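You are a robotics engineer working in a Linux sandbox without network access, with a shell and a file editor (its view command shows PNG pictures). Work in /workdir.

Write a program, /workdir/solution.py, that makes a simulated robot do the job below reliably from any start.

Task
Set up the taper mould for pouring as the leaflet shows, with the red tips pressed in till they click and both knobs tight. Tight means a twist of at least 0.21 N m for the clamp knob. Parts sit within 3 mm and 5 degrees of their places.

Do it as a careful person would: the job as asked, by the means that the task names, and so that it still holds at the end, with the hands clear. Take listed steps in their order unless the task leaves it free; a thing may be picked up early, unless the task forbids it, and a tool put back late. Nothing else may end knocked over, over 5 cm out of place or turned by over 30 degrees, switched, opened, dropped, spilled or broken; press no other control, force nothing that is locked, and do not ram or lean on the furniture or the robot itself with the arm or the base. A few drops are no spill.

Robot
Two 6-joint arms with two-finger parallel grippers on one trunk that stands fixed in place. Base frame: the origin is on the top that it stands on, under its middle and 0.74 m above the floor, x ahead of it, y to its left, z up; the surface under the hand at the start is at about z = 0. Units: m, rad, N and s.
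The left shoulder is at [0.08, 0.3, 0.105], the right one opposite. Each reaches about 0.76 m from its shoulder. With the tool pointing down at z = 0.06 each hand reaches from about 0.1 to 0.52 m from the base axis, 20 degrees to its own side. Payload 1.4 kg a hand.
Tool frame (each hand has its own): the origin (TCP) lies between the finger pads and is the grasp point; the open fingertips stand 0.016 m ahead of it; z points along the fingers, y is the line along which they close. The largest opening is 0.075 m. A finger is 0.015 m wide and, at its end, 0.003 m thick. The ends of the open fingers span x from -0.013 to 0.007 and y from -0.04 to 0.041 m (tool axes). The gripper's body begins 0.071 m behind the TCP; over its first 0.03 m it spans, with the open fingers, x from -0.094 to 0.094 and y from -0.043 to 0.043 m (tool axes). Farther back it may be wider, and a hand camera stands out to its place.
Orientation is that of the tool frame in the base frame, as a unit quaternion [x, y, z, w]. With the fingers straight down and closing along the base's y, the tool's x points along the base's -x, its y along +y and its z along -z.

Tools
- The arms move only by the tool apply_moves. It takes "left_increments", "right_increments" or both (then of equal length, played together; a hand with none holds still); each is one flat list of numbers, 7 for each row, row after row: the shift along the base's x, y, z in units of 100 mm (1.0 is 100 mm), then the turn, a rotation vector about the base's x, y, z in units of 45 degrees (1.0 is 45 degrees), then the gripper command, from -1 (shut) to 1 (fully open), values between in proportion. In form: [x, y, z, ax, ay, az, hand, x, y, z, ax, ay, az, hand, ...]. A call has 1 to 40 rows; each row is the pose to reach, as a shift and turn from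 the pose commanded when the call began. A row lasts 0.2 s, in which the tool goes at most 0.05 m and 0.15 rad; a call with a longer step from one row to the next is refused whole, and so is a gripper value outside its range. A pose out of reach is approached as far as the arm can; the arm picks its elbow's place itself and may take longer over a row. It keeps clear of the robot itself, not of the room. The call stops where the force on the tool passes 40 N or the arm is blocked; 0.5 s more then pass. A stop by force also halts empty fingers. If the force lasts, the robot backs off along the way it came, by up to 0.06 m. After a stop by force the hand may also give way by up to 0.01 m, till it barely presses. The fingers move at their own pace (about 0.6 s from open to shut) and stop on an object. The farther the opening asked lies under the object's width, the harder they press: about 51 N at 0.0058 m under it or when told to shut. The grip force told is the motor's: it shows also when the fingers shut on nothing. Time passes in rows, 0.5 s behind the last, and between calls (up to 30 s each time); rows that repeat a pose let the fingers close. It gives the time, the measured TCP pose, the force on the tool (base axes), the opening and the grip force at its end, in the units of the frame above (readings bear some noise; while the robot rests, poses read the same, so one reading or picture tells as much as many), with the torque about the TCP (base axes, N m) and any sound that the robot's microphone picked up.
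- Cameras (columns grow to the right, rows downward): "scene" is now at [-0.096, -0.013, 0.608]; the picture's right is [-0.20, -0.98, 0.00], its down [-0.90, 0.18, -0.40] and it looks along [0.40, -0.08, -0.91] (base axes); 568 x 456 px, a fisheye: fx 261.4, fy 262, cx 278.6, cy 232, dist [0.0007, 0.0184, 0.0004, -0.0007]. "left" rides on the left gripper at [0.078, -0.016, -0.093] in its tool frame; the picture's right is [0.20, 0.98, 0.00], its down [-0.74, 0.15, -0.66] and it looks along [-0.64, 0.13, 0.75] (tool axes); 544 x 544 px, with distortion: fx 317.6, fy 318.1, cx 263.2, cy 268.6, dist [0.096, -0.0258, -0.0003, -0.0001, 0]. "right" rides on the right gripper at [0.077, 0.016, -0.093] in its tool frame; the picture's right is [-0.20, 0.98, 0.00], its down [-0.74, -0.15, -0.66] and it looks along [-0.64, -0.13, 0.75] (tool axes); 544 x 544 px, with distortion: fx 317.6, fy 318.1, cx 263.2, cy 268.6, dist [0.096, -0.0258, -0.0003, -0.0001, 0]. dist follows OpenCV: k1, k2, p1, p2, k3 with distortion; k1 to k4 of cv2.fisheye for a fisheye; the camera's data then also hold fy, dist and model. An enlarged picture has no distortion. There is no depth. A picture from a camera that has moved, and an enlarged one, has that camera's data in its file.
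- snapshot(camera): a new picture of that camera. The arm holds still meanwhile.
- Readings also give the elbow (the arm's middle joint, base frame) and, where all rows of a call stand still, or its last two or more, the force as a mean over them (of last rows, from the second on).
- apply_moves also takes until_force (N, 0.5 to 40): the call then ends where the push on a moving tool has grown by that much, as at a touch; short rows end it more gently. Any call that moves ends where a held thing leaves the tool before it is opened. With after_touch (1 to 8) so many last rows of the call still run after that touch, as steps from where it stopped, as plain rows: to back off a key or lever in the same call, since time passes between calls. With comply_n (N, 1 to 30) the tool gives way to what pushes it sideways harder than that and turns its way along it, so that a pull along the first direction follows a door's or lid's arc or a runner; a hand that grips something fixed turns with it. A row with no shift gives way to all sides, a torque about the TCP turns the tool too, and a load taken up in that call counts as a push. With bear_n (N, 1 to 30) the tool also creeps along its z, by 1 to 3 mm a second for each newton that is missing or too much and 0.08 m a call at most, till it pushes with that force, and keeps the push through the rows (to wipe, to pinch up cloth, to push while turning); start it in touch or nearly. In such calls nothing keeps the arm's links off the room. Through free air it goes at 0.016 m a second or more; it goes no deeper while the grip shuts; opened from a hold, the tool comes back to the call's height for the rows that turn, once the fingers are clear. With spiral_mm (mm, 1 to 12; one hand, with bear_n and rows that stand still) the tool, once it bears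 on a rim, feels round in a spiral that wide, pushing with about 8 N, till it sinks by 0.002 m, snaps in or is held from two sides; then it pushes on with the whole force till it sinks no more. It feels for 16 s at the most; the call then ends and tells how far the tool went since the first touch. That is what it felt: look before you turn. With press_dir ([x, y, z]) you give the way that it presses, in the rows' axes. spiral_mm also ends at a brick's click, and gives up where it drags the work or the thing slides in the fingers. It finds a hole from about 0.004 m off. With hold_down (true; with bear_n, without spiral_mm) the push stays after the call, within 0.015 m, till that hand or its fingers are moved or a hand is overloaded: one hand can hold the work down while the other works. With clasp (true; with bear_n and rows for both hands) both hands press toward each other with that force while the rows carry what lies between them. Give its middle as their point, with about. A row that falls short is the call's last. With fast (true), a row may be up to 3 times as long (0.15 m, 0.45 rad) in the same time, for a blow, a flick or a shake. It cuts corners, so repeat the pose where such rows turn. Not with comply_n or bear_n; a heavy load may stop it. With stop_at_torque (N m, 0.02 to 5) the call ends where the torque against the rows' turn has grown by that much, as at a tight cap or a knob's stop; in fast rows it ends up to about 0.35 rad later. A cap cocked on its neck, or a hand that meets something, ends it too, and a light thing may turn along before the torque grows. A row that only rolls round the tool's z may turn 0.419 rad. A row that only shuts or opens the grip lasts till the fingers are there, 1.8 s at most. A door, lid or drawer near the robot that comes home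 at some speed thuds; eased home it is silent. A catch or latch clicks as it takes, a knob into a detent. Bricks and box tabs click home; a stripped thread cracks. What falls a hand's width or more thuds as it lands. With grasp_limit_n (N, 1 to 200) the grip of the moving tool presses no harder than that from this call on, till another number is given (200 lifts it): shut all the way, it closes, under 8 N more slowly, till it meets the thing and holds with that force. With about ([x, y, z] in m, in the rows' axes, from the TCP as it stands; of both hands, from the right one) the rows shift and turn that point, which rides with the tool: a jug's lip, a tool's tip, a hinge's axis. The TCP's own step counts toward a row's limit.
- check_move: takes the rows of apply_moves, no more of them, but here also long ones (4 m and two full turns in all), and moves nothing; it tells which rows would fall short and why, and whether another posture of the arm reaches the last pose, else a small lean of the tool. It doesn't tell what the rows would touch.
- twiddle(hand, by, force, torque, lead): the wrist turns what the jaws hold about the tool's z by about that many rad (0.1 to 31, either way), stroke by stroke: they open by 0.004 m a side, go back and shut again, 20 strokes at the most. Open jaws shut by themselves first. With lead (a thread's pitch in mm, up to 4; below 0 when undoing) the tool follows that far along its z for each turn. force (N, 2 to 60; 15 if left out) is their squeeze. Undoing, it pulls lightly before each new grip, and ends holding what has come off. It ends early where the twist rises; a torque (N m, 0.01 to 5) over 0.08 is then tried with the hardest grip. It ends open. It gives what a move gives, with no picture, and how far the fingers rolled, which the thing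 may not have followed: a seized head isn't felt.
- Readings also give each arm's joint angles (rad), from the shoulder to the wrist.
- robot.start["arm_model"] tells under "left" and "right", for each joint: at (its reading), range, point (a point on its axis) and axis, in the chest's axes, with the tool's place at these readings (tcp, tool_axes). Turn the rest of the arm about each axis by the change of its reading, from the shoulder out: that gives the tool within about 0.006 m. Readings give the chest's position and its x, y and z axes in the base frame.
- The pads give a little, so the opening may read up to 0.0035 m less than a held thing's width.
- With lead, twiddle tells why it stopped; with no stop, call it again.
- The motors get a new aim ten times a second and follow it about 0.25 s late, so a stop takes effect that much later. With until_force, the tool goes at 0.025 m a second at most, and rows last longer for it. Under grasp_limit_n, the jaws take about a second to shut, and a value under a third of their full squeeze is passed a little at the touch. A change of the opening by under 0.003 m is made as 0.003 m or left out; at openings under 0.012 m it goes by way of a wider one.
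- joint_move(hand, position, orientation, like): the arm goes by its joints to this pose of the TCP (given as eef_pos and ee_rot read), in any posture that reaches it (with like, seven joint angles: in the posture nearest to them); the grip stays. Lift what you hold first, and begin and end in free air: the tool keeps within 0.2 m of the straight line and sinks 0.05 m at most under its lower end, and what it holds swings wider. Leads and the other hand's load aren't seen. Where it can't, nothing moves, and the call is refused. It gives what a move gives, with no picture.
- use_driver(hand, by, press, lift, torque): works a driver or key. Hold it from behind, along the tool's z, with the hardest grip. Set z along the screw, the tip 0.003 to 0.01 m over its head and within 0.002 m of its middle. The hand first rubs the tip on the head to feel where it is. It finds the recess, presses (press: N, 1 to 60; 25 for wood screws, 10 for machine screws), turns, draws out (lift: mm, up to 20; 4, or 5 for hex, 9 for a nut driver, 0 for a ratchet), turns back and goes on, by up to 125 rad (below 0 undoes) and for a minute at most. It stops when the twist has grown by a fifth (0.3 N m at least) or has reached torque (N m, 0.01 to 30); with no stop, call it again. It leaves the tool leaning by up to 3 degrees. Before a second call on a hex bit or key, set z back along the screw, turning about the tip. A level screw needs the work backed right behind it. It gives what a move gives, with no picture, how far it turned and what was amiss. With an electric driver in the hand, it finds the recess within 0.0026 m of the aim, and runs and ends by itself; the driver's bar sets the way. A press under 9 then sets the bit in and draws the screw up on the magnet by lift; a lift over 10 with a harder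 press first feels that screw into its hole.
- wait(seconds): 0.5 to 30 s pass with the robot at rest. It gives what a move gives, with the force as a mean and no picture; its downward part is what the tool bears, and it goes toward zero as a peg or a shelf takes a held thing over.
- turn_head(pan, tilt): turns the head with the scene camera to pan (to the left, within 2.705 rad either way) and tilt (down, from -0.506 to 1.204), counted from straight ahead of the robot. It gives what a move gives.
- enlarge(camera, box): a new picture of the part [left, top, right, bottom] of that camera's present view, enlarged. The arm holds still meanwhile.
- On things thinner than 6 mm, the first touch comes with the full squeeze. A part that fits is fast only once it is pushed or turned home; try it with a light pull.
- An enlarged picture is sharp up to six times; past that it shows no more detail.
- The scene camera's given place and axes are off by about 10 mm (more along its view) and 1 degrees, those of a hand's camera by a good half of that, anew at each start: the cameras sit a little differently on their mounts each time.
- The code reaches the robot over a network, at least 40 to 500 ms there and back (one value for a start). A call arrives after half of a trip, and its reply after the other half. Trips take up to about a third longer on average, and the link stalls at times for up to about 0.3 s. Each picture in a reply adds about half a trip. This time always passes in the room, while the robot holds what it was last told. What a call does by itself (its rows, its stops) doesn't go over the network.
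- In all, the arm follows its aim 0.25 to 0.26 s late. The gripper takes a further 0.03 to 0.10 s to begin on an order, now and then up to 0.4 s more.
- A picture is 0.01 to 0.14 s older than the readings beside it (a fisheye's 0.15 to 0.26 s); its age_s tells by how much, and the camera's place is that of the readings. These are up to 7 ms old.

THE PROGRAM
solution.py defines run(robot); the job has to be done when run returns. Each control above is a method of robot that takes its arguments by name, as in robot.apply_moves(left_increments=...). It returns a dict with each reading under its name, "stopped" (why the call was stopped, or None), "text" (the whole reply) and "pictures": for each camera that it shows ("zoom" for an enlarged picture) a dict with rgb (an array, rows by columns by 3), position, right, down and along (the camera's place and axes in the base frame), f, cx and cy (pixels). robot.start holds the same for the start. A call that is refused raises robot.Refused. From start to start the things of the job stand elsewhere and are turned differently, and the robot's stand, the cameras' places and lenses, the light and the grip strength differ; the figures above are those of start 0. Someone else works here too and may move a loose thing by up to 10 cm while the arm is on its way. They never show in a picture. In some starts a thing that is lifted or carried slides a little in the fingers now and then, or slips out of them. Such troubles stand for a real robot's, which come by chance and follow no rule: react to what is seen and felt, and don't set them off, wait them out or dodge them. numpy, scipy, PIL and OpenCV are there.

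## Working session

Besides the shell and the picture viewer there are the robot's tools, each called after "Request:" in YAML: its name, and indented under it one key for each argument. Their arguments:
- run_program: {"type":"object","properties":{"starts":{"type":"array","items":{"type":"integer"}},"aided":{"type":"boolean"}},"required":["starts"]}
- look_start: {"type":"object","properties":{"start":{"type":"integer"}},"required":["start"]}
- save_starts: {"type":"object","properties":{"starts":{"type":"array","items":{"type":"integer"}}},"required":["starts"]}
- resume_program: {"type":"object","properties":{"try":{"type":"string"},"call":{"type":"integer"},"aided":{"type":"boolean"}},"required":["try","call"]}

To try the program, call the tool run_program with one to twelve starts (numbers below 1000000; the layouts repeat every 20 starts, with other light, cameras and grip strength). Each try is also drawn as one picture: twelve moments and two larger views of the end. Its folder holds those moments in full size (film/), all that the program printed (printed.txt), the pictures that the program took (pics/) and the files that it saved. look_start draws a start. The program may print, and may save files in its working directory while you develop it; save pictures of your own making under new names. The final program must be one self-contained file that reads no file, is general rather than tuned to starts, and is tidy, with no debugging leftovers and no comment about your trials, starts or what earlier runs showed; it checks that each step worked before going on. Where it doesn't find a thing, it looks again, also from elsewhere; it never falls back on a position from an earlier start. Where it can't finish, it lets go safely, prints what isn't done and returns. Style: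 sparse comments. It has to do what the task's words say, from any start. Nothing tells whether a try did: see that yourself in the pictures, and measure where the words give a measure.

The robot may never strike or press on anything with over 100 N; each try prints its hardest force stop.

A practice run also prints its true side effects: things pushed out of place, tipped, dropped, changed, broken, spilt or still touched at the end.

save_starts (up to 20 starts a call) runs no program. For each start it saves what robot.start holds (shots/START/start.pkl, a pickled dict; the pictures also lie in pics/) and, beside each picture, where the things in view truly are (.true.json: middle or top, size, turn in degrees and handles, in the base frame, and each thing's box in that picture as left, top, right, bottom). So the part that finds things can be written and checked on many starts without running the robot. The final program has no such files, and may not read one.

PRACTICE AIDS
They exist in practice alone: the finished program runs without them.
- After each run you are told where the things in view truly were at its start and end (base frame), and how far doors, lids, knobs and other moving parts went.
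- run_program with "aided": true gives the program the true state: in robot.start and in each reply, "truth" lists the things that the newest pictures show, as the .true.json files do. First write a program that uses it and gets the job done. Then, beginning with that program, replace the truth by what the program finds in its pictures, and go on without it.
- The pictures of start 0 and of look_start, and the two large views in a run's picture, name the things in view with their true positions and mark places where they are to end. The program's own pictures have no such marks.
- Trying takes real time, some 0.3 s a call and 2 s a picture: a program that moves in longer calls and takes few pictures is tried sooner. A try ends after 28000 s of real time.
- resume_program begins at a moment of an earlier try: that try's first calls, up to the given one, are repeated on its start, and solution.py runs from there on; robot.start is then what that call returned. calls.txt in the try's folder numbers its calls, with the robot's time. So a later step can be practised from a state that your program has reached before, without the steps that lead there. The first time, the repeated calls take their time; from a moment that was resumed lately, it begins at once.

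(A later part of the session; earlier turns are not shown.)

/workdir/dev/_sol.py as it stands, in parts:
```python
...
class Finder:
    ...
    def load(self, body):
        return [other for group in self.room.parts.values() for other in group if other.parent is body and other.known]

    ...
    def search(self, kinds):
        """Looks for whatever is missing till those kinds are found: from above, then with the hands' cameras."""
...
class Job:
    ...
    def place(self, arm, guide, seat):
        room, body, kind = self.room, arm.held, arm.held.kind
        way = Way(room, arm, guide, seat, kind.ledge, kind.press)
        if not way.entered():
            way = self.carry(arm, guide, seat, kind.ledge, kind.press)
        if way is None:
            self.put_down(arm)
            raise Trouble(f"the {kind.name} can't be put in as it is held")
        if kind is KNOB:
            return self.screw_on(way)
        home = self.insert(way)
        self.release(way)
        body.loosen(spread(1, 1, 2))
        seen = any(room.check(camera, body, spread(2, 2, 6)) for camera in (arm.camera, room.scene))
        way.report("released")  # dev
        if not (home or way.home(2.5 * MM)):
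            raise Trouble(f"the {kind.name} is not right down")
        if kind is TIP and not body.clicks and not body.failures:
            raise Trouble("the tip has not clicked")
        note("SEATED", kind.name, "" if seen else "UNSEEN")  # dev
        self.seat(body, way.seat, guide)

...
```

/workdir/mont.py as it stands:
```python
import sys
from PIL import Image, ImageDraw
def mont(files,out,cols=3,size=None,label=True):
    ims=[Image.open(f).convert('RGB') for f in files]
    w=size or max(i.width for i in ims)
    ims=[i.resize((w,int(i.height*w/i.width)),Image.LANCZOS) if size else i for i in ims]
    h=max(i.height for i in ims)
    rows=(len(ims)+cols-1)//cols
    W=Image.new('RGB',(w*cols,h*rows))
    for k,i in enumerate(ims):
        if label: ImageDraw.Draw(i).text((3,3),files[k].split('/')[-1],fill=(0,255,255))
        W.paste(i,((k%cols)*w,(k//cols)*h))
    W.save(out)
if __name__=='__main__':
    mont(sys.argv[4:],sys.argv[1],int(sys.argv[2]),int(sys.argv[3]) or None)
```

```bash
cd /workdir && sed -n '111,232p' src/2_parts.py | grep -v "^$" | sed -n '/def trough_shape/,/def knob_shape/p;/def bridge_shape/,/def pin_shape/p;/^BRACE/,/^PIN/p' | cut -c1-170; for r in runs/039_start1* runs/041_start1*; do awk -v R=${r:5:3}_${r: -3} '/PLAN bridge/{p=1} /PLAN pin/{p=0} p&&/\] (hover|down|released|INSPECT)|  land/{sub(/^\[[0-9]+ [0-9]+s\] +/,""); sub(/ F .*/,""); sub(/ true.*/,""); gsub(/ +/," "); gsub(/\[ /,"["); if($1=="hover")next; if ($1=="land"||$1=="released") sub(/\] \[.*/,"]"); s=s" | "$0} END{if(s)print R s}' $r/notes.txt | sed 's/INSPECT bridge/I/; s/released/rel/' | cut -c1-260; done
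```

```text
def trough_shape():
    s = Shape().box(-165, 165, -26, 26, 6, 10).box(-96, 96, -16, 16, 0, 6)
    for k in (-1, 1):
        s.box(-108, 108, k * 24.5 - 1.5, k * 24.5 + 1.5, 10, 28).box(k * 106.5 - 1.5, k * 106.5 + 1.5, -26, 26, 10, 27)
        s.line((k * 165, -26, 10), (k * 165, 26, 10), (-k, 0, 0), LIGHT).ring(k * 148, 10, 4.3, DARK)
        s.line((-108, k * 26, 27.8), (108, k * 26, 27.8), (0, -k, 0), LIGHT)
        s.line((-105, k * 23, 28), (105, k * 23, 28), (0, k, 0), LIGHT, 0.3)
        for y in (-26, 26):
            s.line((k * 110, y, 9.8), (k * 165, y, 9.8), (0, -y / 26, 0), LIGHT)
            s.line((k * 108, y, 11), (k * 108, y, 27), (-k, 0, 0), ANY, 0.4)
    for x in ROW:
        s.ring(x, 10, 9, DARK)
    return s
def knob_shape():
def bridge_shape():
    s = Shape().box(-114, 114, -8, 8, 0, 12).frame(114, 8, 12, GOLD, 1, FAR).frame(114, 8, 12, LIGHT, 1, NEAR)
    for x in ROW:
        s.ring(x, 12, 4.05, ANY, 0.7)
    return s
def pin_shape():
BRACE = Kind("brace", brace_shape(), stand=12, width=44, weight=0.7,
             holds=[(x, z, abs(x) / 180 + 0.4 * (z > 8)) for z in (8, 14) for x in range(-90, 91, 30)],
             guide=BASE, seats=[(0, 67)], ledge=64.5, rests=(0,))
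TUBE = Kind("tube", tube_shape(), 5, 0, stand=10, width=24, weight=0.5, holds=[(0, 86, 0), (0, 76, 0.6)], draw=45,
            guide=BRACE, seats=[(x, -47.8) for x in ROW], ledge=56.8, squeeze=60, press=22, rests=(0, 90))
TROUGH = Kind("trough", trough_shape(), width=52, weight=2.5, holds=[(x, 23, abs(x) / 50) for x in range(-60, 61, 20)],
              guide=BASE, seats=[(0, 113.2)], ledge=13.3)
KNOB = Kind("knob", knob_shape(), 2, math.pi / 4, width=31, weight=0.2, holds=[(0, 19, 0)],
            guide=BASE, seats=[(x, 130.6) for x in POSTS], ledge=1.9, squeeze=30, press=5, rests=(0, 66, 90, 180))
BRIDGE = Kind("bridge", bridge_shape(), width=16, weight=0.4,
              holds=[(x, z, (x / 45) ** 2 + 4 * (z > 13)) for z in (12.5, 14.5) for x in range(-88, 89, 22)],
              guide=TROUGH, seats=[(0, 19.3)], ledge=8.7, play=0.6, press=8)
PIN = Kind("pin", pin_shape(), 5, 0, stand=8, width=14, weight=0.1, holds=[(0, 147, 0)], draw=52,
039_101 | land [3.3 -1.8 0.2] | down [0.9 -1.6 -0.7] [-0.7 -0.3 0.2] | rel [0.9 -1.6 3.1] | I False [0. 0. 0.] False | land [-0.8 0.8 1.1] | down [-1.1 -0.6 -0.1] [-0.1 0.1 0.2] | released [-2. -0.9 -0.3] | INSPECT bridge True [-0.73 -0.54 0.34] True
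039_103 | land [1.4 0.9 6.1] | down [-0.1 0.1 -0.3] [-0.4 0. 0.2] | rel [-0.4 0.6 -0.9] | I True [-0.08 -0.16 -0.41] True
039_105 | land [0.2 0.8 2.7] | down [0.6 -0.9 -0.2] [0. -0. 0.2] | rel [0.1 -0.2 -0.7] | I True [0.84 -0.88 -0.23] True
039_106 | land [0.4 0. 0.5] | down [0.9 -0.6 -0.4] [-0.1 -0.3 -0.1] | rel [1.4 -0.7 -0.3] | I True [0.5 -0.53 0.2 ] True
039_107 | land [-0.3 0.2 4.5] | down [0.6 -0.5 -0.3] [-0. 0.2 0.3] | rel [1.4 0.1 0. ] | I True [0.4 -0.58 0.02] True
039_109 | land [2.1 -0.4 3. ] | down [2.5 -0.6 1.3] [-0.9 -1. 0.5] | rel [2.1 -0.3 -0.2] | I True [2.17 -0.78 0.89] True
039_110 | land [1.1 -0. 4.6] | down [1.1 0.5 0.3] [1.2 -0.6 -0.4] | rel [0.7 0.6 -1.5] | I True [0.49 0.81 -0.57] True
039_111 | land [0.1 -0.1 5.1] | down [0.3 -0.4 -0.7] [-0.1 0. 0.4] | rel [-0.4 0.2 -1.5] | I True [0.53 -0.47 -0.37] True
039_117 | land [1.2 -0. 3.7] | down [-0.3 -0.7 -0.8] [-0.1 -0.3 0.4] | rel [-1.1 -1.2 -1.6] | I True [-0.04 -0.44 0.04] True
039_118 | land [3.9 -0.7 2. ] | down [4.8 -0.4 1.5] [0.2 -0.9 0.1] | land [1.2 -0.8 2.1] | down [0.6 -0.3 -0.4] [0.6 -0.3 0.1] | rel [1. -0.1 0. ] | I True [0.09 -0.22 0.14] True
041_120 | land [2.3 -1.1 0.9] | down [1.7 -0.9 1.1] [-0.1 -0.7 0.3] | rel [1.7 -0.7 0.8] | I True [1.29 -1.37 0.15] True
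041_122 | land [0.1 0.3 2.4] | down [-0.1 -0.5 -0.4] [-0.3 -0.1 0.1] | rel [-2. -1.4 -1.7] | I True [0. -0.41 0.26] True
041_124 | land [-0.5 -0.6 3.3] | down [-0.2 -0.6 -0.2] [0.1 0.2 -0.3] | rel [0.3 -1.2 -0.9] | I True [-0.31 -0.48 0.17] True
041_128 | land [0.9 0.3 0.7] | down [0.8 -0.3 0. ] [-0.3 0.1 0.1] | rel [1.2 -0.3 -0.9] | I True [0.69 -0.39 -0.08] True
041_130 | land [-0.2 -0.2 4. ] | down [-0.5 -0.9 0.4] [-0.6 0.2 0.1] | rel [-0.2 -0.2 -0.5] | I True [-0.48 -0.02 -0.7 ] True
041_132 | land [0.4 0.2 5.3] | down [-0.5 -0.5 -0.4] [-0.6 -0. 0.2] | rel [-0.9 -1.2 -0.9] | I True [-0.38 -0.37 0.33] True
041_133 | land [2.6 -0.4 2.4] | down [3.2 -0.4 1.2] [-0.3 -0.8 0. ] | rel [3.8 -0.2 1.1] | I True [2.61 -0.25 1.99] True
041_134 | land [-0. 1.2 4.5] | down [-0.6 -0. -0.4] [-0.5 -0. -0.1] | rel [-1. -0.3 -0.6] | I True [-0.48 -0.28 -0.24] True
041_135 | land [1. -0.2 4.5] | down [0.5 -0.4 -0.1] [-0.5 -0.2 0.2] | rel [0.6 -0.9 -0.6] | I True [0.52 -0.29 0.22] True
041_136 | land [0.2 0.9 4.4] | down [-0.8 -0.2 0.5] [-0.5 0.6 -0.2] | rel [-1.1 -0.5 -0.4] | I True [-0.69 -0.57 -0.22] True
041_137 | land [0.8 0.5 4.3] | down [-1. -0.3 -0.3] [-0.3 0.1 0.4] | rel [-1.3 -0.8 -1.2] | I True [-0.81 -0.5 -0.28] True
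041_139 | land [0.5 -1. 3. ] | down [-0.8 -0.5 -0.6] [-0.2 -0.3 0. ] | rel [-0.7 -0.6 -1.6] | I True [-0.6 -0.03 -0.02] True
```

```bash
cd /workdir && ls runs/041_start133/film | tail -4; ls runs/041_start133 | grep -c jpg; ls runs/041_start133/see037[69]* ; python3 mont.py /tmp/m133.png 2 620 runs/041_start133/see0376.jpg runs/041_start133/see0379.jpg
```

```text
08_1082s.png
09_1409s.png
10_1734s.png
11_2049s.png
586
runs/041_start133/see0376.jpg
runs/041_start133/see0379.jpg
```

View /tmp/m133.png

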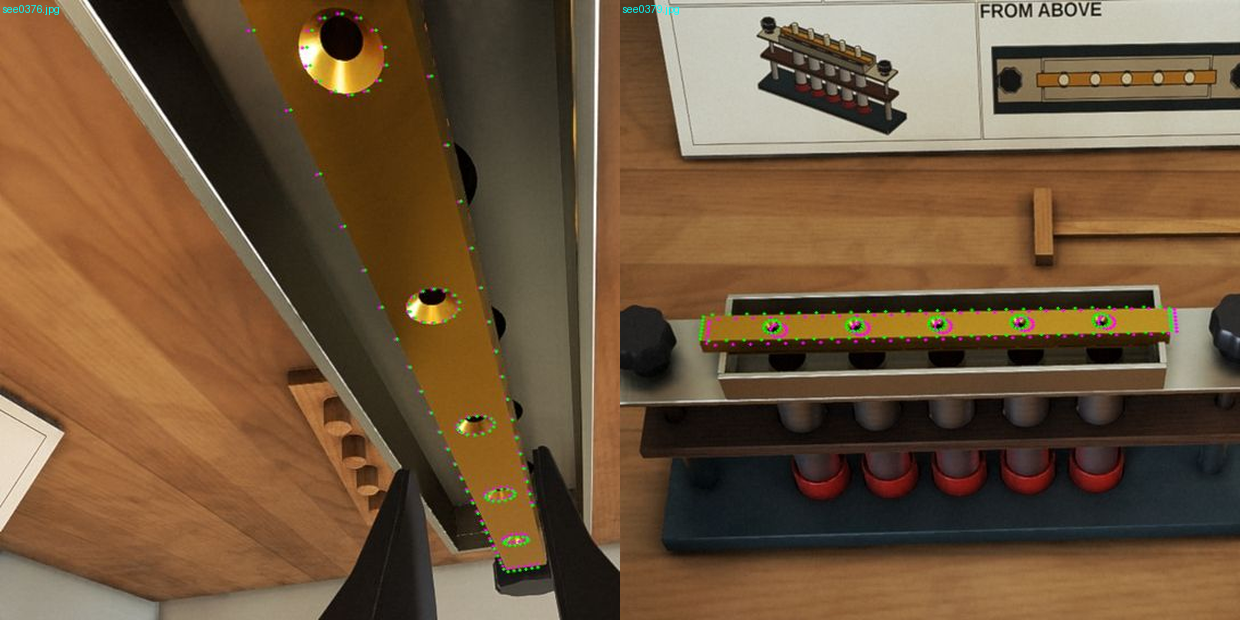

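```bash
cd /workdir; grep -n "def frame" -A14 src/2_parts.py | cut -c1-150; python3 - <<'E'
import json,glob
f=sorted(glob.glob('/workdir/shots/*/pics/*scene.true.json'))[0]
t=json.load(open(f)); t=t['things'] if isinstance(t,dict) else t
print([ (x['name'],x.get('size')) for x in t if 'bridge' in x['name'] or 'trough' in x['name']])
E
```

```text
36:    def frame(self, x, y, z, cue, weight=1.0, side=0):
37-        for s in (-1, 1):
38-            self.line((-x, s * y, z), (x, s * y, z), (0, -s, 0), cue, weight, side)
39-            self.line((s * x, -y, z), (s * x, y, z), (-s, 0, 0), cue, weight, side)
40-        return self
41-
42-    def ring(self, x, z, r, cue, weight=1.0, side=0, lobes=0.0):
43-        n = 56 if lobes else 8 + round(1.6 * r)
44-        a = (np.arange(n) + 0.5) * 2 * math.pi / n
45-        out = np.stack([np.cos(a), np.sin(a), 0 * a], 1)
46-        P = (r - lobes * np.cos(8 * a))[:, None] * out + [x, 0, z]
47-        return self.add(P, unit(np.roll(P, -1, 0) - np.roll(P, 1, 0)), -out, cue, weight, side)
48-
49-    def rod(self, x, z0, z1, r, cue, weight=1.0):
50-        """The two sides of an upright cylinder."""
[('pouring trough', [0.33, 0.052, 0.028]), ('wick bridge', [0.228, 0.016, 0.012])]
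```

```bash
cd /workdir/runs && f(){ echo "=== $1 $2"; grep -v "see#\|at grip\|align" 041_start$1/notes.txt | grep -B$3 -A$4 -m${5:-1} "$2" | sed 's/  */ /g' | cut -c1-150; }; f 132 STOPPED 7 2; f 128 "doesn't go in" 34 16
```

```text
=== 132 STOPPED
[67 72s] travel left tries 0 cost 20 rows 15 hit 0.0
[71 78s] crept left [-0.4 0.1 -0.3]
[71 78s] calibrating on base 1.6355595100543423 0.6346321407958884
[71 78s] travel left tries 0 cost 22 rows 18 hit 0.0
[75 84s] crept left [ 0.1 0.5 -1.2]
[75 84s] calibrating on base 1.308874429770954 0.7256965555065108
[75 84s] travel left tries 1 cost 29 rows 29 hit 0.0
[76 90s] STOPPED left 
[77 91s] anchored left True [-0.1 0.1 -0.1] 
[77 91s] !!!! STOPPED the arm was stopped
=== 128 doesn't go in
[95 166s] press 19 [-4.5 1.9 3.2] [ 0.7 0.8 -0. ] F [0.1, 0.2, 23.2] Mz 0.04 gap 29.4 
[96 168s] press 25 [-5.8 1.9 0.7] [ 0.7 1.3 -0.1] F [-0.1, 0.0, 26.9] Mz 0.05 gap 29.7 
[97 170s] STOPPED left ['stops so far: 1, the hardest at 52 N', 'stopped in row 3 (left hand): the force on the tool passed its limit at 52 N (the rea
[97 170s] press 30 [ 0.5 -1.4 -2.5] [ 0. 0.2 -0.5] F [-1.5, 0.6, 4.1] Mz 0.04 gap 29.7 ['stops so far: 1, the hardest at 52 N', 'stopped in row 3 (lef
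[102 172s] down [-0.4 -2.7 6.3] [ 3.3 -1.9 -0.5] F [-1.5, -1.5, 3.2] Mz 0.03 gap 29.7 ['stops so far: 1, the hardest at 52 N']
[106 177s] hover [-6.7 2.1 8.8] [ 0.6 1.9 -0.1] F [0.4, -0.4, 2.8] Mz -0.01 gap 29.7 ['stops so far: 1, the hardest at 52 N']
[107 181s] land [-6.5 1.5 8.4] [ 0.3 1.8 -0.1] F [0.3, -0.6, 9.8] Mz 0.02 gap 29.7 ['stops so far: 1, the hardest at 52 N']
[109 184s] press 12 [-8.4 1.3 6.6] [ 0.3 2. -0.2] F [1.3, 0.0, 23.5] Mz 0.05 gap 29.7 ['stops so far: 1, the hardest at 52 N']
[110 185s] press 19 [-10.6 0.8 2.9] [ 0.3 2.6 -0.1] F [-0.7, 0.7, 28.3] Mz 0.03 gap 29.7 ['stops so far: 1, the hardest at 52 N']
[111 187s] press 25 [-10.7 0.9 2.6] [ 0.4 2.7 -0.3] F [-1.3, 0.4, 32.7] Mz 0.01 gap 29.7 ['stops so far: 1, the hardest at 52 N']
[112 188s] STOPPED left ['stops so far: 2, the hardest at 61 N', 'stopped in row 3 (left hand): the force on the tool passed its limit at 61 N (the re
[112 188s] press 30 [-6.6 2. 4. ] [ 0.9 1.8 -0.4] F [-1.2, -0.4, 5.7] Mz 0.01 gap 29.7 ['stops so far: 2, the hardest at 61 N', 'stopped in row 3 (lef
[117 191s] down [-5.3 3.7 7.6] [ 1.4 1.3 -0.3] F [0.5, -0.6, 4.1] Mz 0.0 gap 29.7 ['stops so far: 2, the hardest at 61 N']
[120 198s] crept left [0. 0. 0.]
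[122 198s] hover [-5.8 -0.6 8.7] [-0.4 1.4 0.1] F [-0.9, -0.3, 0.4] Mz 0.02 gap 29.7 ['stops so far: 2, the hardest at 61 N']
[123 201s] land [-6. -1.4 7.4] [-0.6 1.5 0.1] F [1.7, -0.5, 8.7] Mz 0.04 gap 29.7 ['stops so far: 2, the hardest at 61 N']
[125 203s] press 12 [-8.2 -1.1 5.9] [-0.2 1.8 -0. ] F [0.5, -0.1, 24.1] Mz 0.03 gap 29.7 ['stops so far: 2, the hardest at 61 N']
[126 205s] press 19 [-10.3 -1.7 2.2] [-0.3 2.5 -0.1] F [1.0, 0.6, 28.5] Mz 0.04 gap 29.7 ['stops so far: 2, the hardest at 61 N']
[127 206s] press 25 [-10.8 -1.6 1.9] [-0.3 2.7 -0.1] F [0.5, 0.2, 34.1] Mz 0.0 gap 29.7 ['stops so far: 2, the hardest at 61 N']
[128 208s] press 30 [-11.3 -1.3 1.6] [-0.2 2.8 -0.1] F [1.4, -1.0, 39.1] Mz 0.04 gap 29.7 ['stops so far: 2, the hardest at 61 N']
[129 213s] press 25 [-10.7 -1.1 1.8] [ 0. 2.5 -0.7] F [0.0, -2.2, 32.4] Mz 0.05 gap 29.7 ['stops so far: 2, the hardest at 61 N']
[134 216s] down [-6.1 -0. 8.3] [-0.4 1.6 -0.7] F [0.3, -0.4, 6.2] Mz 0.03 gap 29.7 ['stops so far: 2, the hardest at 61 N']
[138 220s] hover [-4.5 -1.1 9. ] [-0.4 1.3 -0.1] F [-0.2, 1.2, 2.3] Mz -0.03 gap 29.7 ['stops so far: 2, the hardest at 61 N']
[139 224s] land [-4.3 -1.2 8.6] [-0.4 1.1 -0.1] F [0.4, 0.5, 10.4] Mz 0.01 gap 29.7 ['stops so far: 2, the hardest at 61 N']
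[141 226s] press 12 [-5.1 -1. 7.7] [-0.2 0.9 -0.1] F [0.0, 2.3, 25.0] Mz -0.01 gap 29.7 ['stops so far: 2, the hardest at 61 N']
[142 228s] press 19 [-8.4 -1.9 3.3] [-0.6 1.9 -0. ] F [0.6, 2.0, 29.5] Mz -0.03 gap 29.7 ['stops so far: 2, the hardest at 61 N']
[143 229s] press 25 [-8.8 -1.9 3.1] [-0.6 1.9 -0.1] F [-1.0, 2.1, 35.2] Mz 0.01 gap 29.7 ['stops so far: 2, the hardest at 61 N']
[144 231s] STOPPED left ['stops so far: 3, the hardest at 61 N', 'stopped in row 3 (left hand): the force on the tool passed its limit at 41 N (the re
[144 231s] press 30 [-4.2 -1.3 8.5] [-0.4 0.5 -0.1] F [-0.1, -0.7, 4.1] Mz 0.01 gap 29.7 ['stops so far: 3, the hardest at 61 N', 'stopped in row 3 (l
[149 233s] down [-4.4 -0.9 8.7] [-0.5 0.6 0. ] F [-0.8, 1.0, 3.8] Mz -0.03 gap 29.7 ['stops so far: 3, the hardest at 61 N']
[151 239s] anchored left True [-2.55 0.97 -0.77] ['stops so far: 3, the hardest at 61 N']
[151 239s] travel left tries 0 cost 23 rows 16 hit 0.0
[154 247s] lower 0 [-0. 0.5 1. ] [ 0.3 0.2 -0.3] F [1.8, 2.4, 3.4] Mz 0.04 gap 29.7 ['stops so far: 3, the hardest at 61 N']
[155 248s] lower 0 [-0.3 0.4 0.7] [ 0.2 0.2 -0.2] F [1.1, -0.2, 5.1] Mz -0.03 gap 29.7 ['stops so far: 3, the hardest at 61 N']
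[157 252s] !!!! TROUBLE the tip doesn't go in
[157 252s] travel left tries 0 cost 18 rows 16 hit 0.0
[172 257s] ==== PLAN tip left cost 3.3 lean 10 -0.08
[172 257s] travel left tries 0 cost 17 rows 17 hit 0.0
[175 273s] crept left [-0.2 0. -0.2]
[175 273s] tip [223.3 449.4 12. ] yaw -0.0 tilt 0.0 sd [0.7 0.6 0.1]
[178 279s] shut 27.799999999999997 10.3
[180 280s] in hand [ 0.69 -0.13 1. ] [0.02 0.97 0.09] gap 27.8
[180 280s] travel left tries 0 cost 22 rows 21 hit 0.0
[184 291s] crept left [-0.1 0.1 -0.1]
[186 291s] hover [-1.6 -2.4 12.9] [-1. 0. 0.1] F [-0.6, -0.1, 0.8] Mz 0.0 gap 30.2 ['stops so far: 3, the hardest at 61 N']
[187 294s] land [-1.6 0. 5.7] [-0.3 -0.1 0.1] F [0.2, 0.4, 2.3] Mz -0.01 gap 30.2 ['stops so far: 3, the hardest at 61 N']
[189 297s] press 12 [-1.3 -1.6 -1.2] [-0.3 0. 0.1] F [-0.3, -0.3, 13.3] Mz -0.01 gap 30.0 ['stops so far: 3, the hardest at 61 N']
[190 299s] press 19 [-1.2 -1.8 -2.5] [-0.5 0.1 0.1] F [-2.1, 1.8, 17.5] Mz -0.04 gap 30.0 ['heard: snap', 'stops so far: 3, the hardest at 61 N']
[195 301s] down [-0.3 -0.5 0.7] [ 1.2 -0.3 0.1] F [-2.3, 1.2, -0.4] Mz 0.01 gap 30.2 ['stops so far: 3, the hardest at 61 N']
[197 306s] released [ 0.2 -0.6 1.3] [ 1.3 -0.3 0.1] F [-0.4, -0.8, -1.8] Mz 0.02 gap 39.4 ['stops so far: 3, the hardest at 61 N']
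[197 306s] SEATED tip 
```

```bash
cd /workdir/runs && for s in 128 130 132 135; do echo == $s; grep -i "stop" 041_start$s/notes.txt | sed 's/  */ /g' | grep -vi "torque" | cut -c1-170 | head -8; done; sed -n 96,197p ../src/4_arm.py | grep -v "# dev$"
```

```text
== 128
[97 170s] STOPPED left ['stops so far: 1, the hardest at 52 N', 'stopped in row 3 (left hand): the force on the tool passed its limit at 52 N (the readings are from after
[97 170s] press 30 [ 0.5 -1.4 -2.5] [ 0. 0.2 -0.5] F [-1.5, 0.6, 4.1] Mz 0.04 gap 29.7 ['stops so far: 1, the hardest at 52 N', 'stopped in row 3 (left hand): the force o
[102 172s] down [-0.4 -2.7 6.3] [ 3.3 -1.9 -0.5] F [-1.5, -1.5, 3.2] Mz 0.03 gap 29.7 ['stops so far: 1, the hardest at 52 N']
[106 177s] hover [-6.7 2.1 8.8] [ 0.6 1.9 -0.1] F [0.4, -0.4, 2.8] Mz -0.01 gap 29.7 ['stops so far: 1, the hardest at 52 N']
[107 181s] land [-6.5 1.5 8.4] [ 0.3 1.8 -0.1] F [0.3, -0.6, 9.8] Mz 0.02 gap 29.7 ['stops so far: 1, the hardest at 52 N']
[109 184s] press 12 [-8.4 1.3 6.6] [ 0.3 2. -0.2] F [1.3, 0.0, 23.5] Mz 0.05 gap 29.7 ['stops so far: 1, the hardest at 52 N']
[110 185s] press 19 [-10.6 0.8 2.9] [ 0.3 2.6 -0.1] F [-0.7, 0.7, 28.3] Mz 0.03 gap 29.7 ['stops so far: 1, the hardest at 52 N']
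[111 187s] press 25 [-10.7 0.9 2.6] [ 0.4 2.7 -0.3] F [-1.3, 0.4, 32.7] Mz 0.01 gap 29.7 ['stops so far: 1, the hardest at 52 N']
== 130
[124 182s] STOPPED left ['heard: snap', 'stops so far: 1, the hardest at 40 N', 'stopped in row 3 (left hand): the force on the tool passed its limit at 40 N (the reading
[124 182s] press 19 [-0. -0.4 0.3] [-0.1 -0. 0.4] F [-1.2, -0.1, 2.4] Mz 0.01 gap 29.3 ['heard: snap', 'stops so far: 1, the hardest at 40 N', 'stopped in row 3 (left han
[129 184s] down [-0. -0.4 0.4] [ 0.2 -0.3 0.3] F [0.1, -0.4, 2.1] Mz -0.04 gap 29.6 ['stops so far: 1, the hardest at 40 N']
[131 187s] released [ 0.5 -0.5 -0.1] [-0.9 -1.3 0.4] F [-0.4, 1.3, -2.5] Mz -0.01 gap 39.5 ['stops so far: 1, the hardest at 40 N']
[132 189s] anchored left True [-1.83 -0.14 -4.2 ] ['stops so far: 1, the hardest at 40 N']
[146 210s] hover [-0.6 -0.9 15.7] [-0. -0. -0.1] F [0.2, 0.0, -0.1] Mz 0.03 gap 30.4 ['stops so far: 1, the hardest at 40 N']
[147 212s] land [-0.5 -0.4 6.9] [-0.4 0.1 0.1] F [0.8, 1.1, 5.7] Mz 0.0 gap 30.4 ['stops so far: 1, the hardest at 40 N']
[149 214s] press 12 [ 0.7 -0.7 0.7] [-0.1 0.1 -0.1] F [-0.4, 0.5, 15.8] Mz 0.07 gap 30.0 ['heard: snap', 'stops so far: 1, the hardest at 40 N']
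== 132
[76 90s] STOPPED left 
[77 91s] !!!! STOPPED the arm was stopped
== 135
[690 1284s] STOPPED left 
[691 1285s] !!!! TROUBLE the hand is stopped short of the knob
    def hull(self):
        return self.balls(self.posture(), self.gap)

    def holds(self):
        return self.held is not None and self.gap > self.held.kind.width - 8 * MM

    def play(self, A):
        """Doubt about the held part, given in the tool's axes at the pads."""
        return adjoint(inv(self.held.T) @ pose(PAD)) @ A

    def slips(self):
        """How the held part may have slid: most likely straight down, else in any way between the pads."""
        sag = doubt(1.2, 1.2, 7, 1, 1 + 3 * self.held.kind.long, 1)
        return adjoint(pose(at(inv(self.held.T), PAD))) @ sag, self.play(doubt(5, 1, 5, 1, 6, 1))

    def twist(self):
        return self.reply[self.hand + "_moment"][2]

    def rows(self, poses, opening):
        rows = [np.r_[10 * (T[:3, 3] - self.sent[:3, 3]), rotvec(T[:3, :3] @ self.sent[:3, :3].T) * 4 / math.pi,
                      2 * opening / WIDEST - 1] for T in poses]
        return {self.hand + "_increments": np.ravel(rows).tolist()}

    def send(self, poses, **options):
        """Plays the poses as rows, once the fingers have their new opening; tells whether they all ran."""
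        poses, self.told = [self.sent] * (self.opening != self.told) + poses, self.opening
        poses = [T for A, B in zip([self.sent] + poses, poses) for T in between(A, B, 0.049, 0.147)]
        while poses:
            batch = list(itertools.takewhile(lambda T: apart(T, self.sent)[1] < 2.9, poses[:40]))
            self.read(self.robot.apply_moves(**self.rows(batch, self.opening), **options))
            self.sent, poses = batch[-1], poses[len(batch):]
            if self.reply["stopped"] or "out of reach" in self.reply["text"]:
                self.settle()
                return False
        return True

    def settle(self):
        """Takes the pose that the arm has reached for its commanded one."""
        self.sent, self.way, self.thrust, self.adrift = self.tcp, np.zeros(6), 0.0, True
        if not self.reply["stopped"]:
            self.anchor()

    def anchor(self):
        """Rows count from the commanded pose, which is only roughly known after a stop; this sets it outright."""
        if self.adrift:
            place = dict(position=self.sent[:3, 3].tolist(), orientation=Rotation.from_matrix(self.sent[:3, :3]).as_quat().tolist())
            with contextlib.suppress(self.robot.Refused):
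                self.read(self.robot.joint_move(hand=self.hand, like=list(self.reply[self.hand + "_joint angles"]), **place))
                self.adrift = bool(self.reply["stopped"])
                self.sent = self.tcp if self.adrift else self.sent

    def follow(self, postures, thrust=None, **options):
        """Goes through the postures, a row for each. In contact it presses down with thrust; else it learns its lag."""
        orders, before, last = [], self.q, self.posture()
        for q in postures:
            self.thrust += np.clip((thrust or 0) - self.thrust, -8, 8)
            self.way, sag = np.clip(self.way + (q - last) / (0.12 * DEG), -1, 1), self.burden(q, self.thrust) / STIFFNESS
            order = q - self.error(self.causes_at(q - self.errors[0])) - sag + self.lag[:, 0] + self.way * self.lag[:, 1]
            orders.append(np.clip(order, LOW + 0.002, HIGH - 0.002))
            last = q
        if not self.send(list(self.ideal.fk(np.array(orders))), **options):
            return False
        if thrust is None and not self.adrift:
            self.learn_lag(orders[-1] - self.q + sag, np.abs(self.q - before))
        return True

    def learn_lag(self, lag, moved):
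        far = min(moved.max() / 0.5, 1)
        self.lag[:, 0] *= 1 - 0.4 * far
        self.lag_doubt += np.diag([(0.03 + 0.12 * far) * DEG, 0.01 * DEG]) ** 2
        for j in np.flatnonzero((moved > 0.2 * DEG) & (np.abs(self.way) > 0.9)):
            h, P = np.array([1, self.way[j]]), self.lag_doubt[j]
            gain = P @ h / (h @ P @ h + (0.15 * DEG) ** 2)
            self.lag[j] += gain * np.clip(lag[j] - h @ self.lag[j], -DEG, DEG)
            self.lag_doubt[j] -= np.outer(gain, h @ P)

    def reach(self, T):
        q = self.ik(T)
        if q is None:
            raise Trouble("a pose is out of reach")
        return q

    def line(self, *goals, pace=0.012, thrust=None):
        """Straight moves of the tool through the poses."""
        poses = [T for A, B in zip((self.world(),) + goals, goals) for T in between(A, B, pace)]
        return self.follow([self.reach(T) for T in poses + poses[-1:] * (2 if thrust else 0)], thrust)

    def let_go(self, opening, distance):
        """Opens the hand and draws it straight back, as far as the arm can."""
        postures = (self.ik(T, 0.01) for T in between(self.world(), backed(self.world(), distance), 0.006))
        self.opening = min(opening, WIDEST)
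        self.follow([self.posture(), *itertools.takewhile(lambda q: q is not None, postures)])

    def grip(self, force):
        self.opening = self.told = 0.0
        return self.send([self.sent] * 2, grasp_limit_n=force)

    def relax(self):
        self.way = np.zeros(6)
        return self.follow([self.posture()] * (1 + int(self.thrust / 8)), 0)
```

```bash
cd /workdir/runs && grep -v "see#\|at grip" 041_start128/notes.txt | awk -F'[][ ]' '$2>=80 && $2<=94' | sed 's/  */ /g' | cut -c1-130; cat ../dev/calls.py | head -20; cd ../dev; python3 calls.py 041_start132 76 76 | cut -c1-900;  python3 calls.py 041_start135 690 690 | cut -c1-900; cd ../runs; grep -v "see#" 041_start135/notes.txt | awk -F'[][ ]' '$2>=684 && $2<=712' | sed 's/  */ /g' | cut -c1-130; grep -v "see#" 041_start132/notes.txt | awk -F'[][ ]' '$2>=77 && $2<=125' | grep -v "crept\|travel" | sed 's/  */ /g' | cut -c1-110 | head -24
```

```text
[84 150s] shut 27.3 10.2
[86 152s] in hand [1.83 0.03 0.83] [0.17 0.77 0.06] gap 27.3
[86 152s] travel left tries 0 cost 16 rows 13 hit 0.0
[91 158s] hover [-0.5 0.8 13.4] [-0.1 -0.4 0.2] F [0.2, -0.5, 1.1] Mz 0.02 gap 28.4 
[92 162s] land [-1. 2.8 6.8] [0.4 0.2 0.1] F [0.3, 0.2, 2.4] Mz 0.04 gap 29.7 
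[94 165s] press 12 [-1.8 2.7 5.9] [0.7 0.5 0.1] F [0.9, 0.0, 19.8] Mz 0.04 gap 29.4 
import sys; sys.path.insert(0,'/workdir/dev')
import pickle,numpy as np
np.set_printoptions(precision=1,suppress=True,linewidth=200)
f=open(f'/workdir/runs/{sys.argv[1]}/log.pkl','rb'); a,b=int(sys.argv[2]),int(sys.argv[3]); base=None
while True:
    try: e=pickle.load(f)
    except EOFError: break
    if a<=e['n']<=b and e['name']=='apply_moves':
        r,kw=e['r'],e['kw']; h='left' if 'left_increments' in kw else 'right'; rows=np.reshape(kw[h+'_increments'],(-1,7))
        print(e['n'],'%.1f'%r['time'],h[0],len(rows),'d',rows[-1,:3]*100,rows[-1,3:6]*45,'g %.2f'%rows[-1,6],{k:v for k,v in kw.items() if 'incr' not in k} or '','pos',np.array(r[h+'_eef_pos'])*1000,'F',r[h+'_ft_force'],'M',r[h+'_moment'],'gap %.1f'%(r[h+'_finger_gap']*1000),r[h+'_grip_force'],r['stopped'] or '')
76 89.8 l 32 d [ -13.3 -200.4   -7.4] [ 0.7  1.9 15.8] g 1.00  pos [113.3 149.1 411. ] F [0.1, 0.5, -3.8] M [-0.05, -0.02, 0.05] gap 74.9 0.0 
690 1284.3 l 7 d [-12.1  -6.4 -36.7] [ 2.  -0.1  1.1] g 0.25  pos [ 140.3 -221.5   36.8] F [-0.2, 2.0, 0.1] M [0.02, 0.04, -0.02] gap 47.1 0.1 
[686 1269s] ==== PLAN knob left cost 6.3 lean 30 0.148
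[686 1269s] travel left tries 1 cost 25 rows 19 hit 0.0
[689 1282s] crept left [ 0. -0.1 0.1]
[689 1282s] knob [ 145.1 -214.9 12.3] yaw 0.2 tilt 0.0 sd [0.7 0.3 0.1]
[690 1284s] STOPPED left 
[691 1285s] anchored left True [1.1 0.1 0.5] 
[691 1285s] !!!! TROUBLE the hand is stopped short of the knob
[691 1285s] travel left tries 0 cost 30 rows 24 hit 0.0
[702 1292s] ==== PLAN knob left cost 4.2 lean 46 0.148
[702 1292s] travel left tries 0 cost 23 rows 22 hit 0.0
[704 1304s] knob [ 145. -214.9 12.3] yaw 0.2 tilt 0.0 sd [0.7 0.3 0.1]
[706 1307s] at grip [-2.93 2.19 -3.48]
[708 1310s] at grip [-3.74 1.61 -1.54]
[709 1313s] shut 31.5 29.9
[711 1314s] in hand [-4.04 -0.03 0.27] [-0.09 -0.57 -0.07] gap 31.5
[711 1314s] travel left tries 0 cost 15 rows 12 hit 0.0
[712 1319s] strokes -40.10704565915763 48.70141258611998 88.80845824527762
[77 91s] anchored left True [-0.1 0.1 -0.1] 
[77 91s] !!!! STOPPED the arm was stopped
[107 116s] calibrating on base 9.0 0.8
[110 121s] calibrating on base 3.653087873498434 0.7195442235849127
[113 127s] calibrating on base 1.9056179739410333 0.7319105754722788
[116 132s] calibrating on base 1.6691229776935181 0.6946508694855524
[120 139s] calibrating on base 1.3836488725746101 0.7421275434509662
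[124 144s] calibrating on base 1.3210198822666404 0.6884188709443344
```

```bash
cd /workdir/runs && python3 - <<'E'
import glob,re,numpy as np
rows=[]
for r in sorted(glob.glob('039_start1*')+glob.glob('041_start1*')):
    kind=None;cur=None;snaps=0
    for l in open(r+'/notes.txt'):
        m=re.search(r'==== (PLAN|RELAY|CLAMP) (\w+)',l)
        if m: kind=m[2] if m[1]=='PLAN' else None
        if kind!='tip': continue
        m=re.search(r'\] +(hover|land|press \d+|down) \[([^\]]+)\].*F \[([^\]]+)\]',l)
        if not m: continue
        v=np.array(m[2].split(),float); F=float(m[3].split(',')[2])
        if m[1]=='hover': cur=dict(r=r[:3]+r[-3:],hover=v,land=None,press=[],snap=False); rows.append(cur)
        elif cur is None: continue
        elif m[1]=='land': cur['land']=v
        elif m[1].startswith('press'): cur['press'].append((np.hypot(*v[:2]),v[2],F)); cur['snap']|='snap' in l
        elif m[1]=='down': cur['snap']|='snap' in l
L=[c for c in rows if c['land'] is not None and c['press']]
lat=np.array([np.hypot(*c['land'][:2]) for c in L]); ok=np.array([c['snap'] for c in L])
for a,b in ((0,1),(1,1.5),(1.5,2),(2,2.5),(2.5,3),(3,4),(4,20)):
    k=(lat>=a)&(lat<b); print(a,b,k.sum(),'snap',ok[k].sum())
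print('max lateral before snap in good', sorted((round(max([p[0] for p in c['press'][:-1]]+[0]),1) for c in L if c['snap']),reverse=True)[:12])
print('first press height in good', sorted((c['press'][0][1] for c in L if c['snap']),reverse=True)[:12])
for c in L:
    if not c['snap']: print(c['r'],c['land'],[tuple(round(float(x),1) for x in p) for p in c['press']])
from collections import Counter
print(Counter(c['r'] for c in rows if c['snap']))
E
f(){ echo "=== $1 $2"; grep -v "see#\|at grip\|align\|travel\|crept" 041_start$1/notes.txt | grep -B$3 -A$4 -m${5:-1} "$2" | sed 's/  */ /g;s/Mz.*gap/gap/' | cut -c1-110; }; f 135 "not right down" 4 6; f 139 "not right down" 4 6;  f 139 "as it is held" 6 2; f 120 "as it is held" 4 3; f 130 "not gripped" 4 3
```

```text
0 1 59 snap 59
1 1.5 27 snap 27
1.5 2 21 snap 21
2 2.5 3 snap 3
2.5 3 5 snap 3
3 4 5 snap 4
4 20 5 snap 1
max lateral before snap in good [np.float64(5.3), np.float64(3.2), np.float64(3.0), np.float64(2.9), np.float64(2.9), np.float64(2.6), np.float64(2.5), np.float64(2.4), np.float64(2.3), np.float64(2.3), np.float64(2.3), np.float64(2.1)]
first press height in good [np.float64(7.7), np.float64(5.8), np.float64(5.8), np.float64(4.7), np.float64(4.4), np.float64(4.1), np.float64(4.1), np.float64(3.7), np.float64(3.7), np.float64(3.6), np.float64(3.4), np.float64(3.3)]
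039105 [-0.4  4.3 11. ] [(3.9, 9.5, 21.6), (5.2, 4.7, 23.9), (5.2, 3.4, 28.8), (4.7, 3.0, 34.6)]
039105 [0.1 2.7 6.8] [(3.4, 6.8, 20.0), (4.4, 3.8, 24.1), (5.3, 3.2, 29.5), (5.1, 3.2, 35.9), (4.0, 2.9, 27.5)]
039110 [ 2.  -2.3  8.2] [(4.0, 6.3, 22.2), (1.0, 1.2, 3.8)]
041128 [-1.   2.8  6.8] [(3.2, 5.9, 19.8), (4.9, 3.2, 23.2), (6.1, 0.7, 26.9), (1.5, -2.5, 4.1)]
041128 [-6.5  1.5  8.4] [(8.5, 6.6, 23.5), (10.6, 2.9, 28.3), (10.7, 2.6, 32.7), (6.9, 4.0, 5.7)]
041128 [-6.  -1.4  7.4] [(8.3, 5.9, 24.1), (10.4, 2.2, 28.5), (10.9, 1.9, 34.1), (11.4, 1.6, 39.1), (10.8, 1.8, 32.4)]
041128 [-4.3 -1.2  8.6] [(5.2, 7.7, 25.0), (8.6, 3.3, 29.5), (9.0, 3.1, 35.2), (4.4, 8.5, 4.1)]
Counter({'039101': 5, '039103': 5, '039105': 5, '039106': 5, '039107': 5, '039109': 5, '039110': 5, '039111': 5, '039117': 5, '039118': 5, '039119': 5, '041120': 5, '041122': 5, '041124': 5, '041128': 5, '041130': 5, '041132': 5, '041133': 5, '041134': 5, '041135': 5, '041136': 5, '041137': 5, '041139': 5, '039100': 4})
=== 135 not right down
[1109 2126s] lower 2 [-0.5 1.8 -0.1] [ 0.7 0.3 -0.2] F [-0.3, 0.4, 2.7] gap 12.9 
[1110 2127s] lower 2 [-1.9 -0.4 0.1] [ 0.4 0.5 -0.2] F [-0.3, -0.3, 4.3] gap 12.9 
[1114 2128s] down [-2.5 1.1 1.1] [ 0.8 0.7 -0.1] F [-0.4, 0.5, -0.4] gap 12.9 
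[1116 2133s] released [-0.3 1.1 0. ] [-2.5 1.2 -0. ] F [-0.2, 1.0, 0.5] gap 21.6 
[1116 2133s] !!!! TROUBLE the pin is not right down
[1121 2138s] ==== PLAN pin right cost 9.3 lean 63 0.0
[1123 2145s] pin [276.2 67.4 88.3] yaw -179.5 tilt 2.8 sd [1.6 2. 0.3]
[1128 2154s] shut 12.6 40.9
[1130 2155s] in hand [-1.27 0.01 1.04] [ 0.33 -0.17 0.15] gap 12.6
=== 139 not right down
[938 1484s] lower 0 [-0.6 -0.3 -0.8] [-0.3 0.2 -0.2] F [1.6, -0.1, 0.5] gap 12.6 
[939 1485s] lower 1 [-0.8 -1.4 -0.8] [-0.3 0.2 -0. ] F [-1.6, -0.7, 2.9] gap 12.6 
[943 1486s] down [-1.5 -1.7 -0.1] [-0.3 0.6 0. ] F [-1.7, 0.9, -1.8] gap 12.6 
[945 1490s] released [ 0.1 -0.1 2.6] [ 0.4 -0.2 0. ] F [1.0, 1.0, -1.9] gap 21.8 
[945 1490s] !!!! TROUBLE the pin is not right down
[950 1493s] ==== PLAN pin left cost 10.7 lean 54 0.0
[952 1498s] pin [328.5 270.6 90. ] yaw 127.1 tilt 0.4 sd [1.2 1.4 0.3]
[957 1504s] shut 12.9 40.6
[959 1505s] in hand [-1.11 0.03 0.52] [ 0.21 -0.55 -0.02] gap 12.9
[962 1505s] hover [0.9 3.7 0.3] [ 0.9 -0.5 0. ] F [0.3, 0.7, 2.2] gap 12.9 
[963 1507s] lower 0 [-0.2 1.3 -0.2] [ 0. 0.4 -0.5] F [-0.6, -1.8, 3.7] gap 12.6 
=== 139 as it is held
[784 1278s] bridge [413.9 205. 6. ] yaw 87.6 tilt 0.1 sd [1.4 0.4 0.1]
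[789 1285s] shut 15.5 36.5
[791 1286s] in hand [ 1.32 -0.09 -1.75] [0.17 0.37 0.54] gap 15.5
[794 1290s] lower 0 [0.6 1.3 0.2] [ 0.3 -0.2 0.1] F [0.4, -0.4, 0.1] gap 15.5 
[795 1292s] lower 0 [ 0.2 1.2 -0.8] [ 0.3 -0.2 0.1] F [0.3, 0.2, 3.4] gap 15.5 
[796 1293s] lower 2 [ 0.9 1.1 -0.7] [ 0.3 -0.2 0.1] F [0.2, -0.8, 5.3] gap 15.5 
[798 1296s] !!!! TROUBLE the bridge can't be put in as it is held
[804 1301s] ==== PLAN bridge left cost 19.9 lean 20 0.0
[806 1308s] alias bridge 0.79 30.4, 0.78 29.2
=== 120 as it is held
[1084 1554s] lower 0 [ 1.1 0.7 24.1] [ 0.3 -0.3 0.1] F [0.7, -1.1, 1.5] gap 12.7 
[1085 1555s] lower 0 [0.5 1.3 9.3] [ 0.3 -0.2 -0.1] F [0.4, -0.2, 1.9] gap 12.7 
[1086 1557s] lower 0 [ 0.2 1. -0. ] [ 0. 0.1 -0. ] F [0.0, 0.1, 5.1] gap 12.7 
[1087 1558s] lower 2 [ 1. 0.7 -0.6] [-0.1 -0.2 -0.1] F [-0.9, 0.8, 5.7] gap 12.7 
[1089 1561s] !!!! TROUBLE the pin can't be put in as it is held
[1097 1565s] ==== PLAN pin right cost 13.6 lean 46 -0.04
[1099 1571s] pin [ 278.7 -586.4 85. ] yaw 93.9 tilt 1.1 sd [0.4 0.5 0.2]
[1104 1577s] shut 12.9 42.4
=== 130 not gripped
[181 255s] SEATED tip 
[181 255s] ==== PLAN tip left cost 5.0 lean 10 0.08
[184 265s] tip [116.8 475.2 12.6] yaw 0.2 tilt 0.4 sd [1. 1.1 0.9]
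[187 272s] shut 0.0 15.2
[187 272s] !!!! TROUBLE the tip is not gripped
[209 280s] FOUND tip 0.97 [ 66.98 479.65 12. ] 0.00508120636765366 4.376116291857213e-06
[209 280s] ==== PLAN tip left cost 6.2 lean 0 0.08
[212 295s] alias tip 0.78 31.7, 0.80 33.7
```

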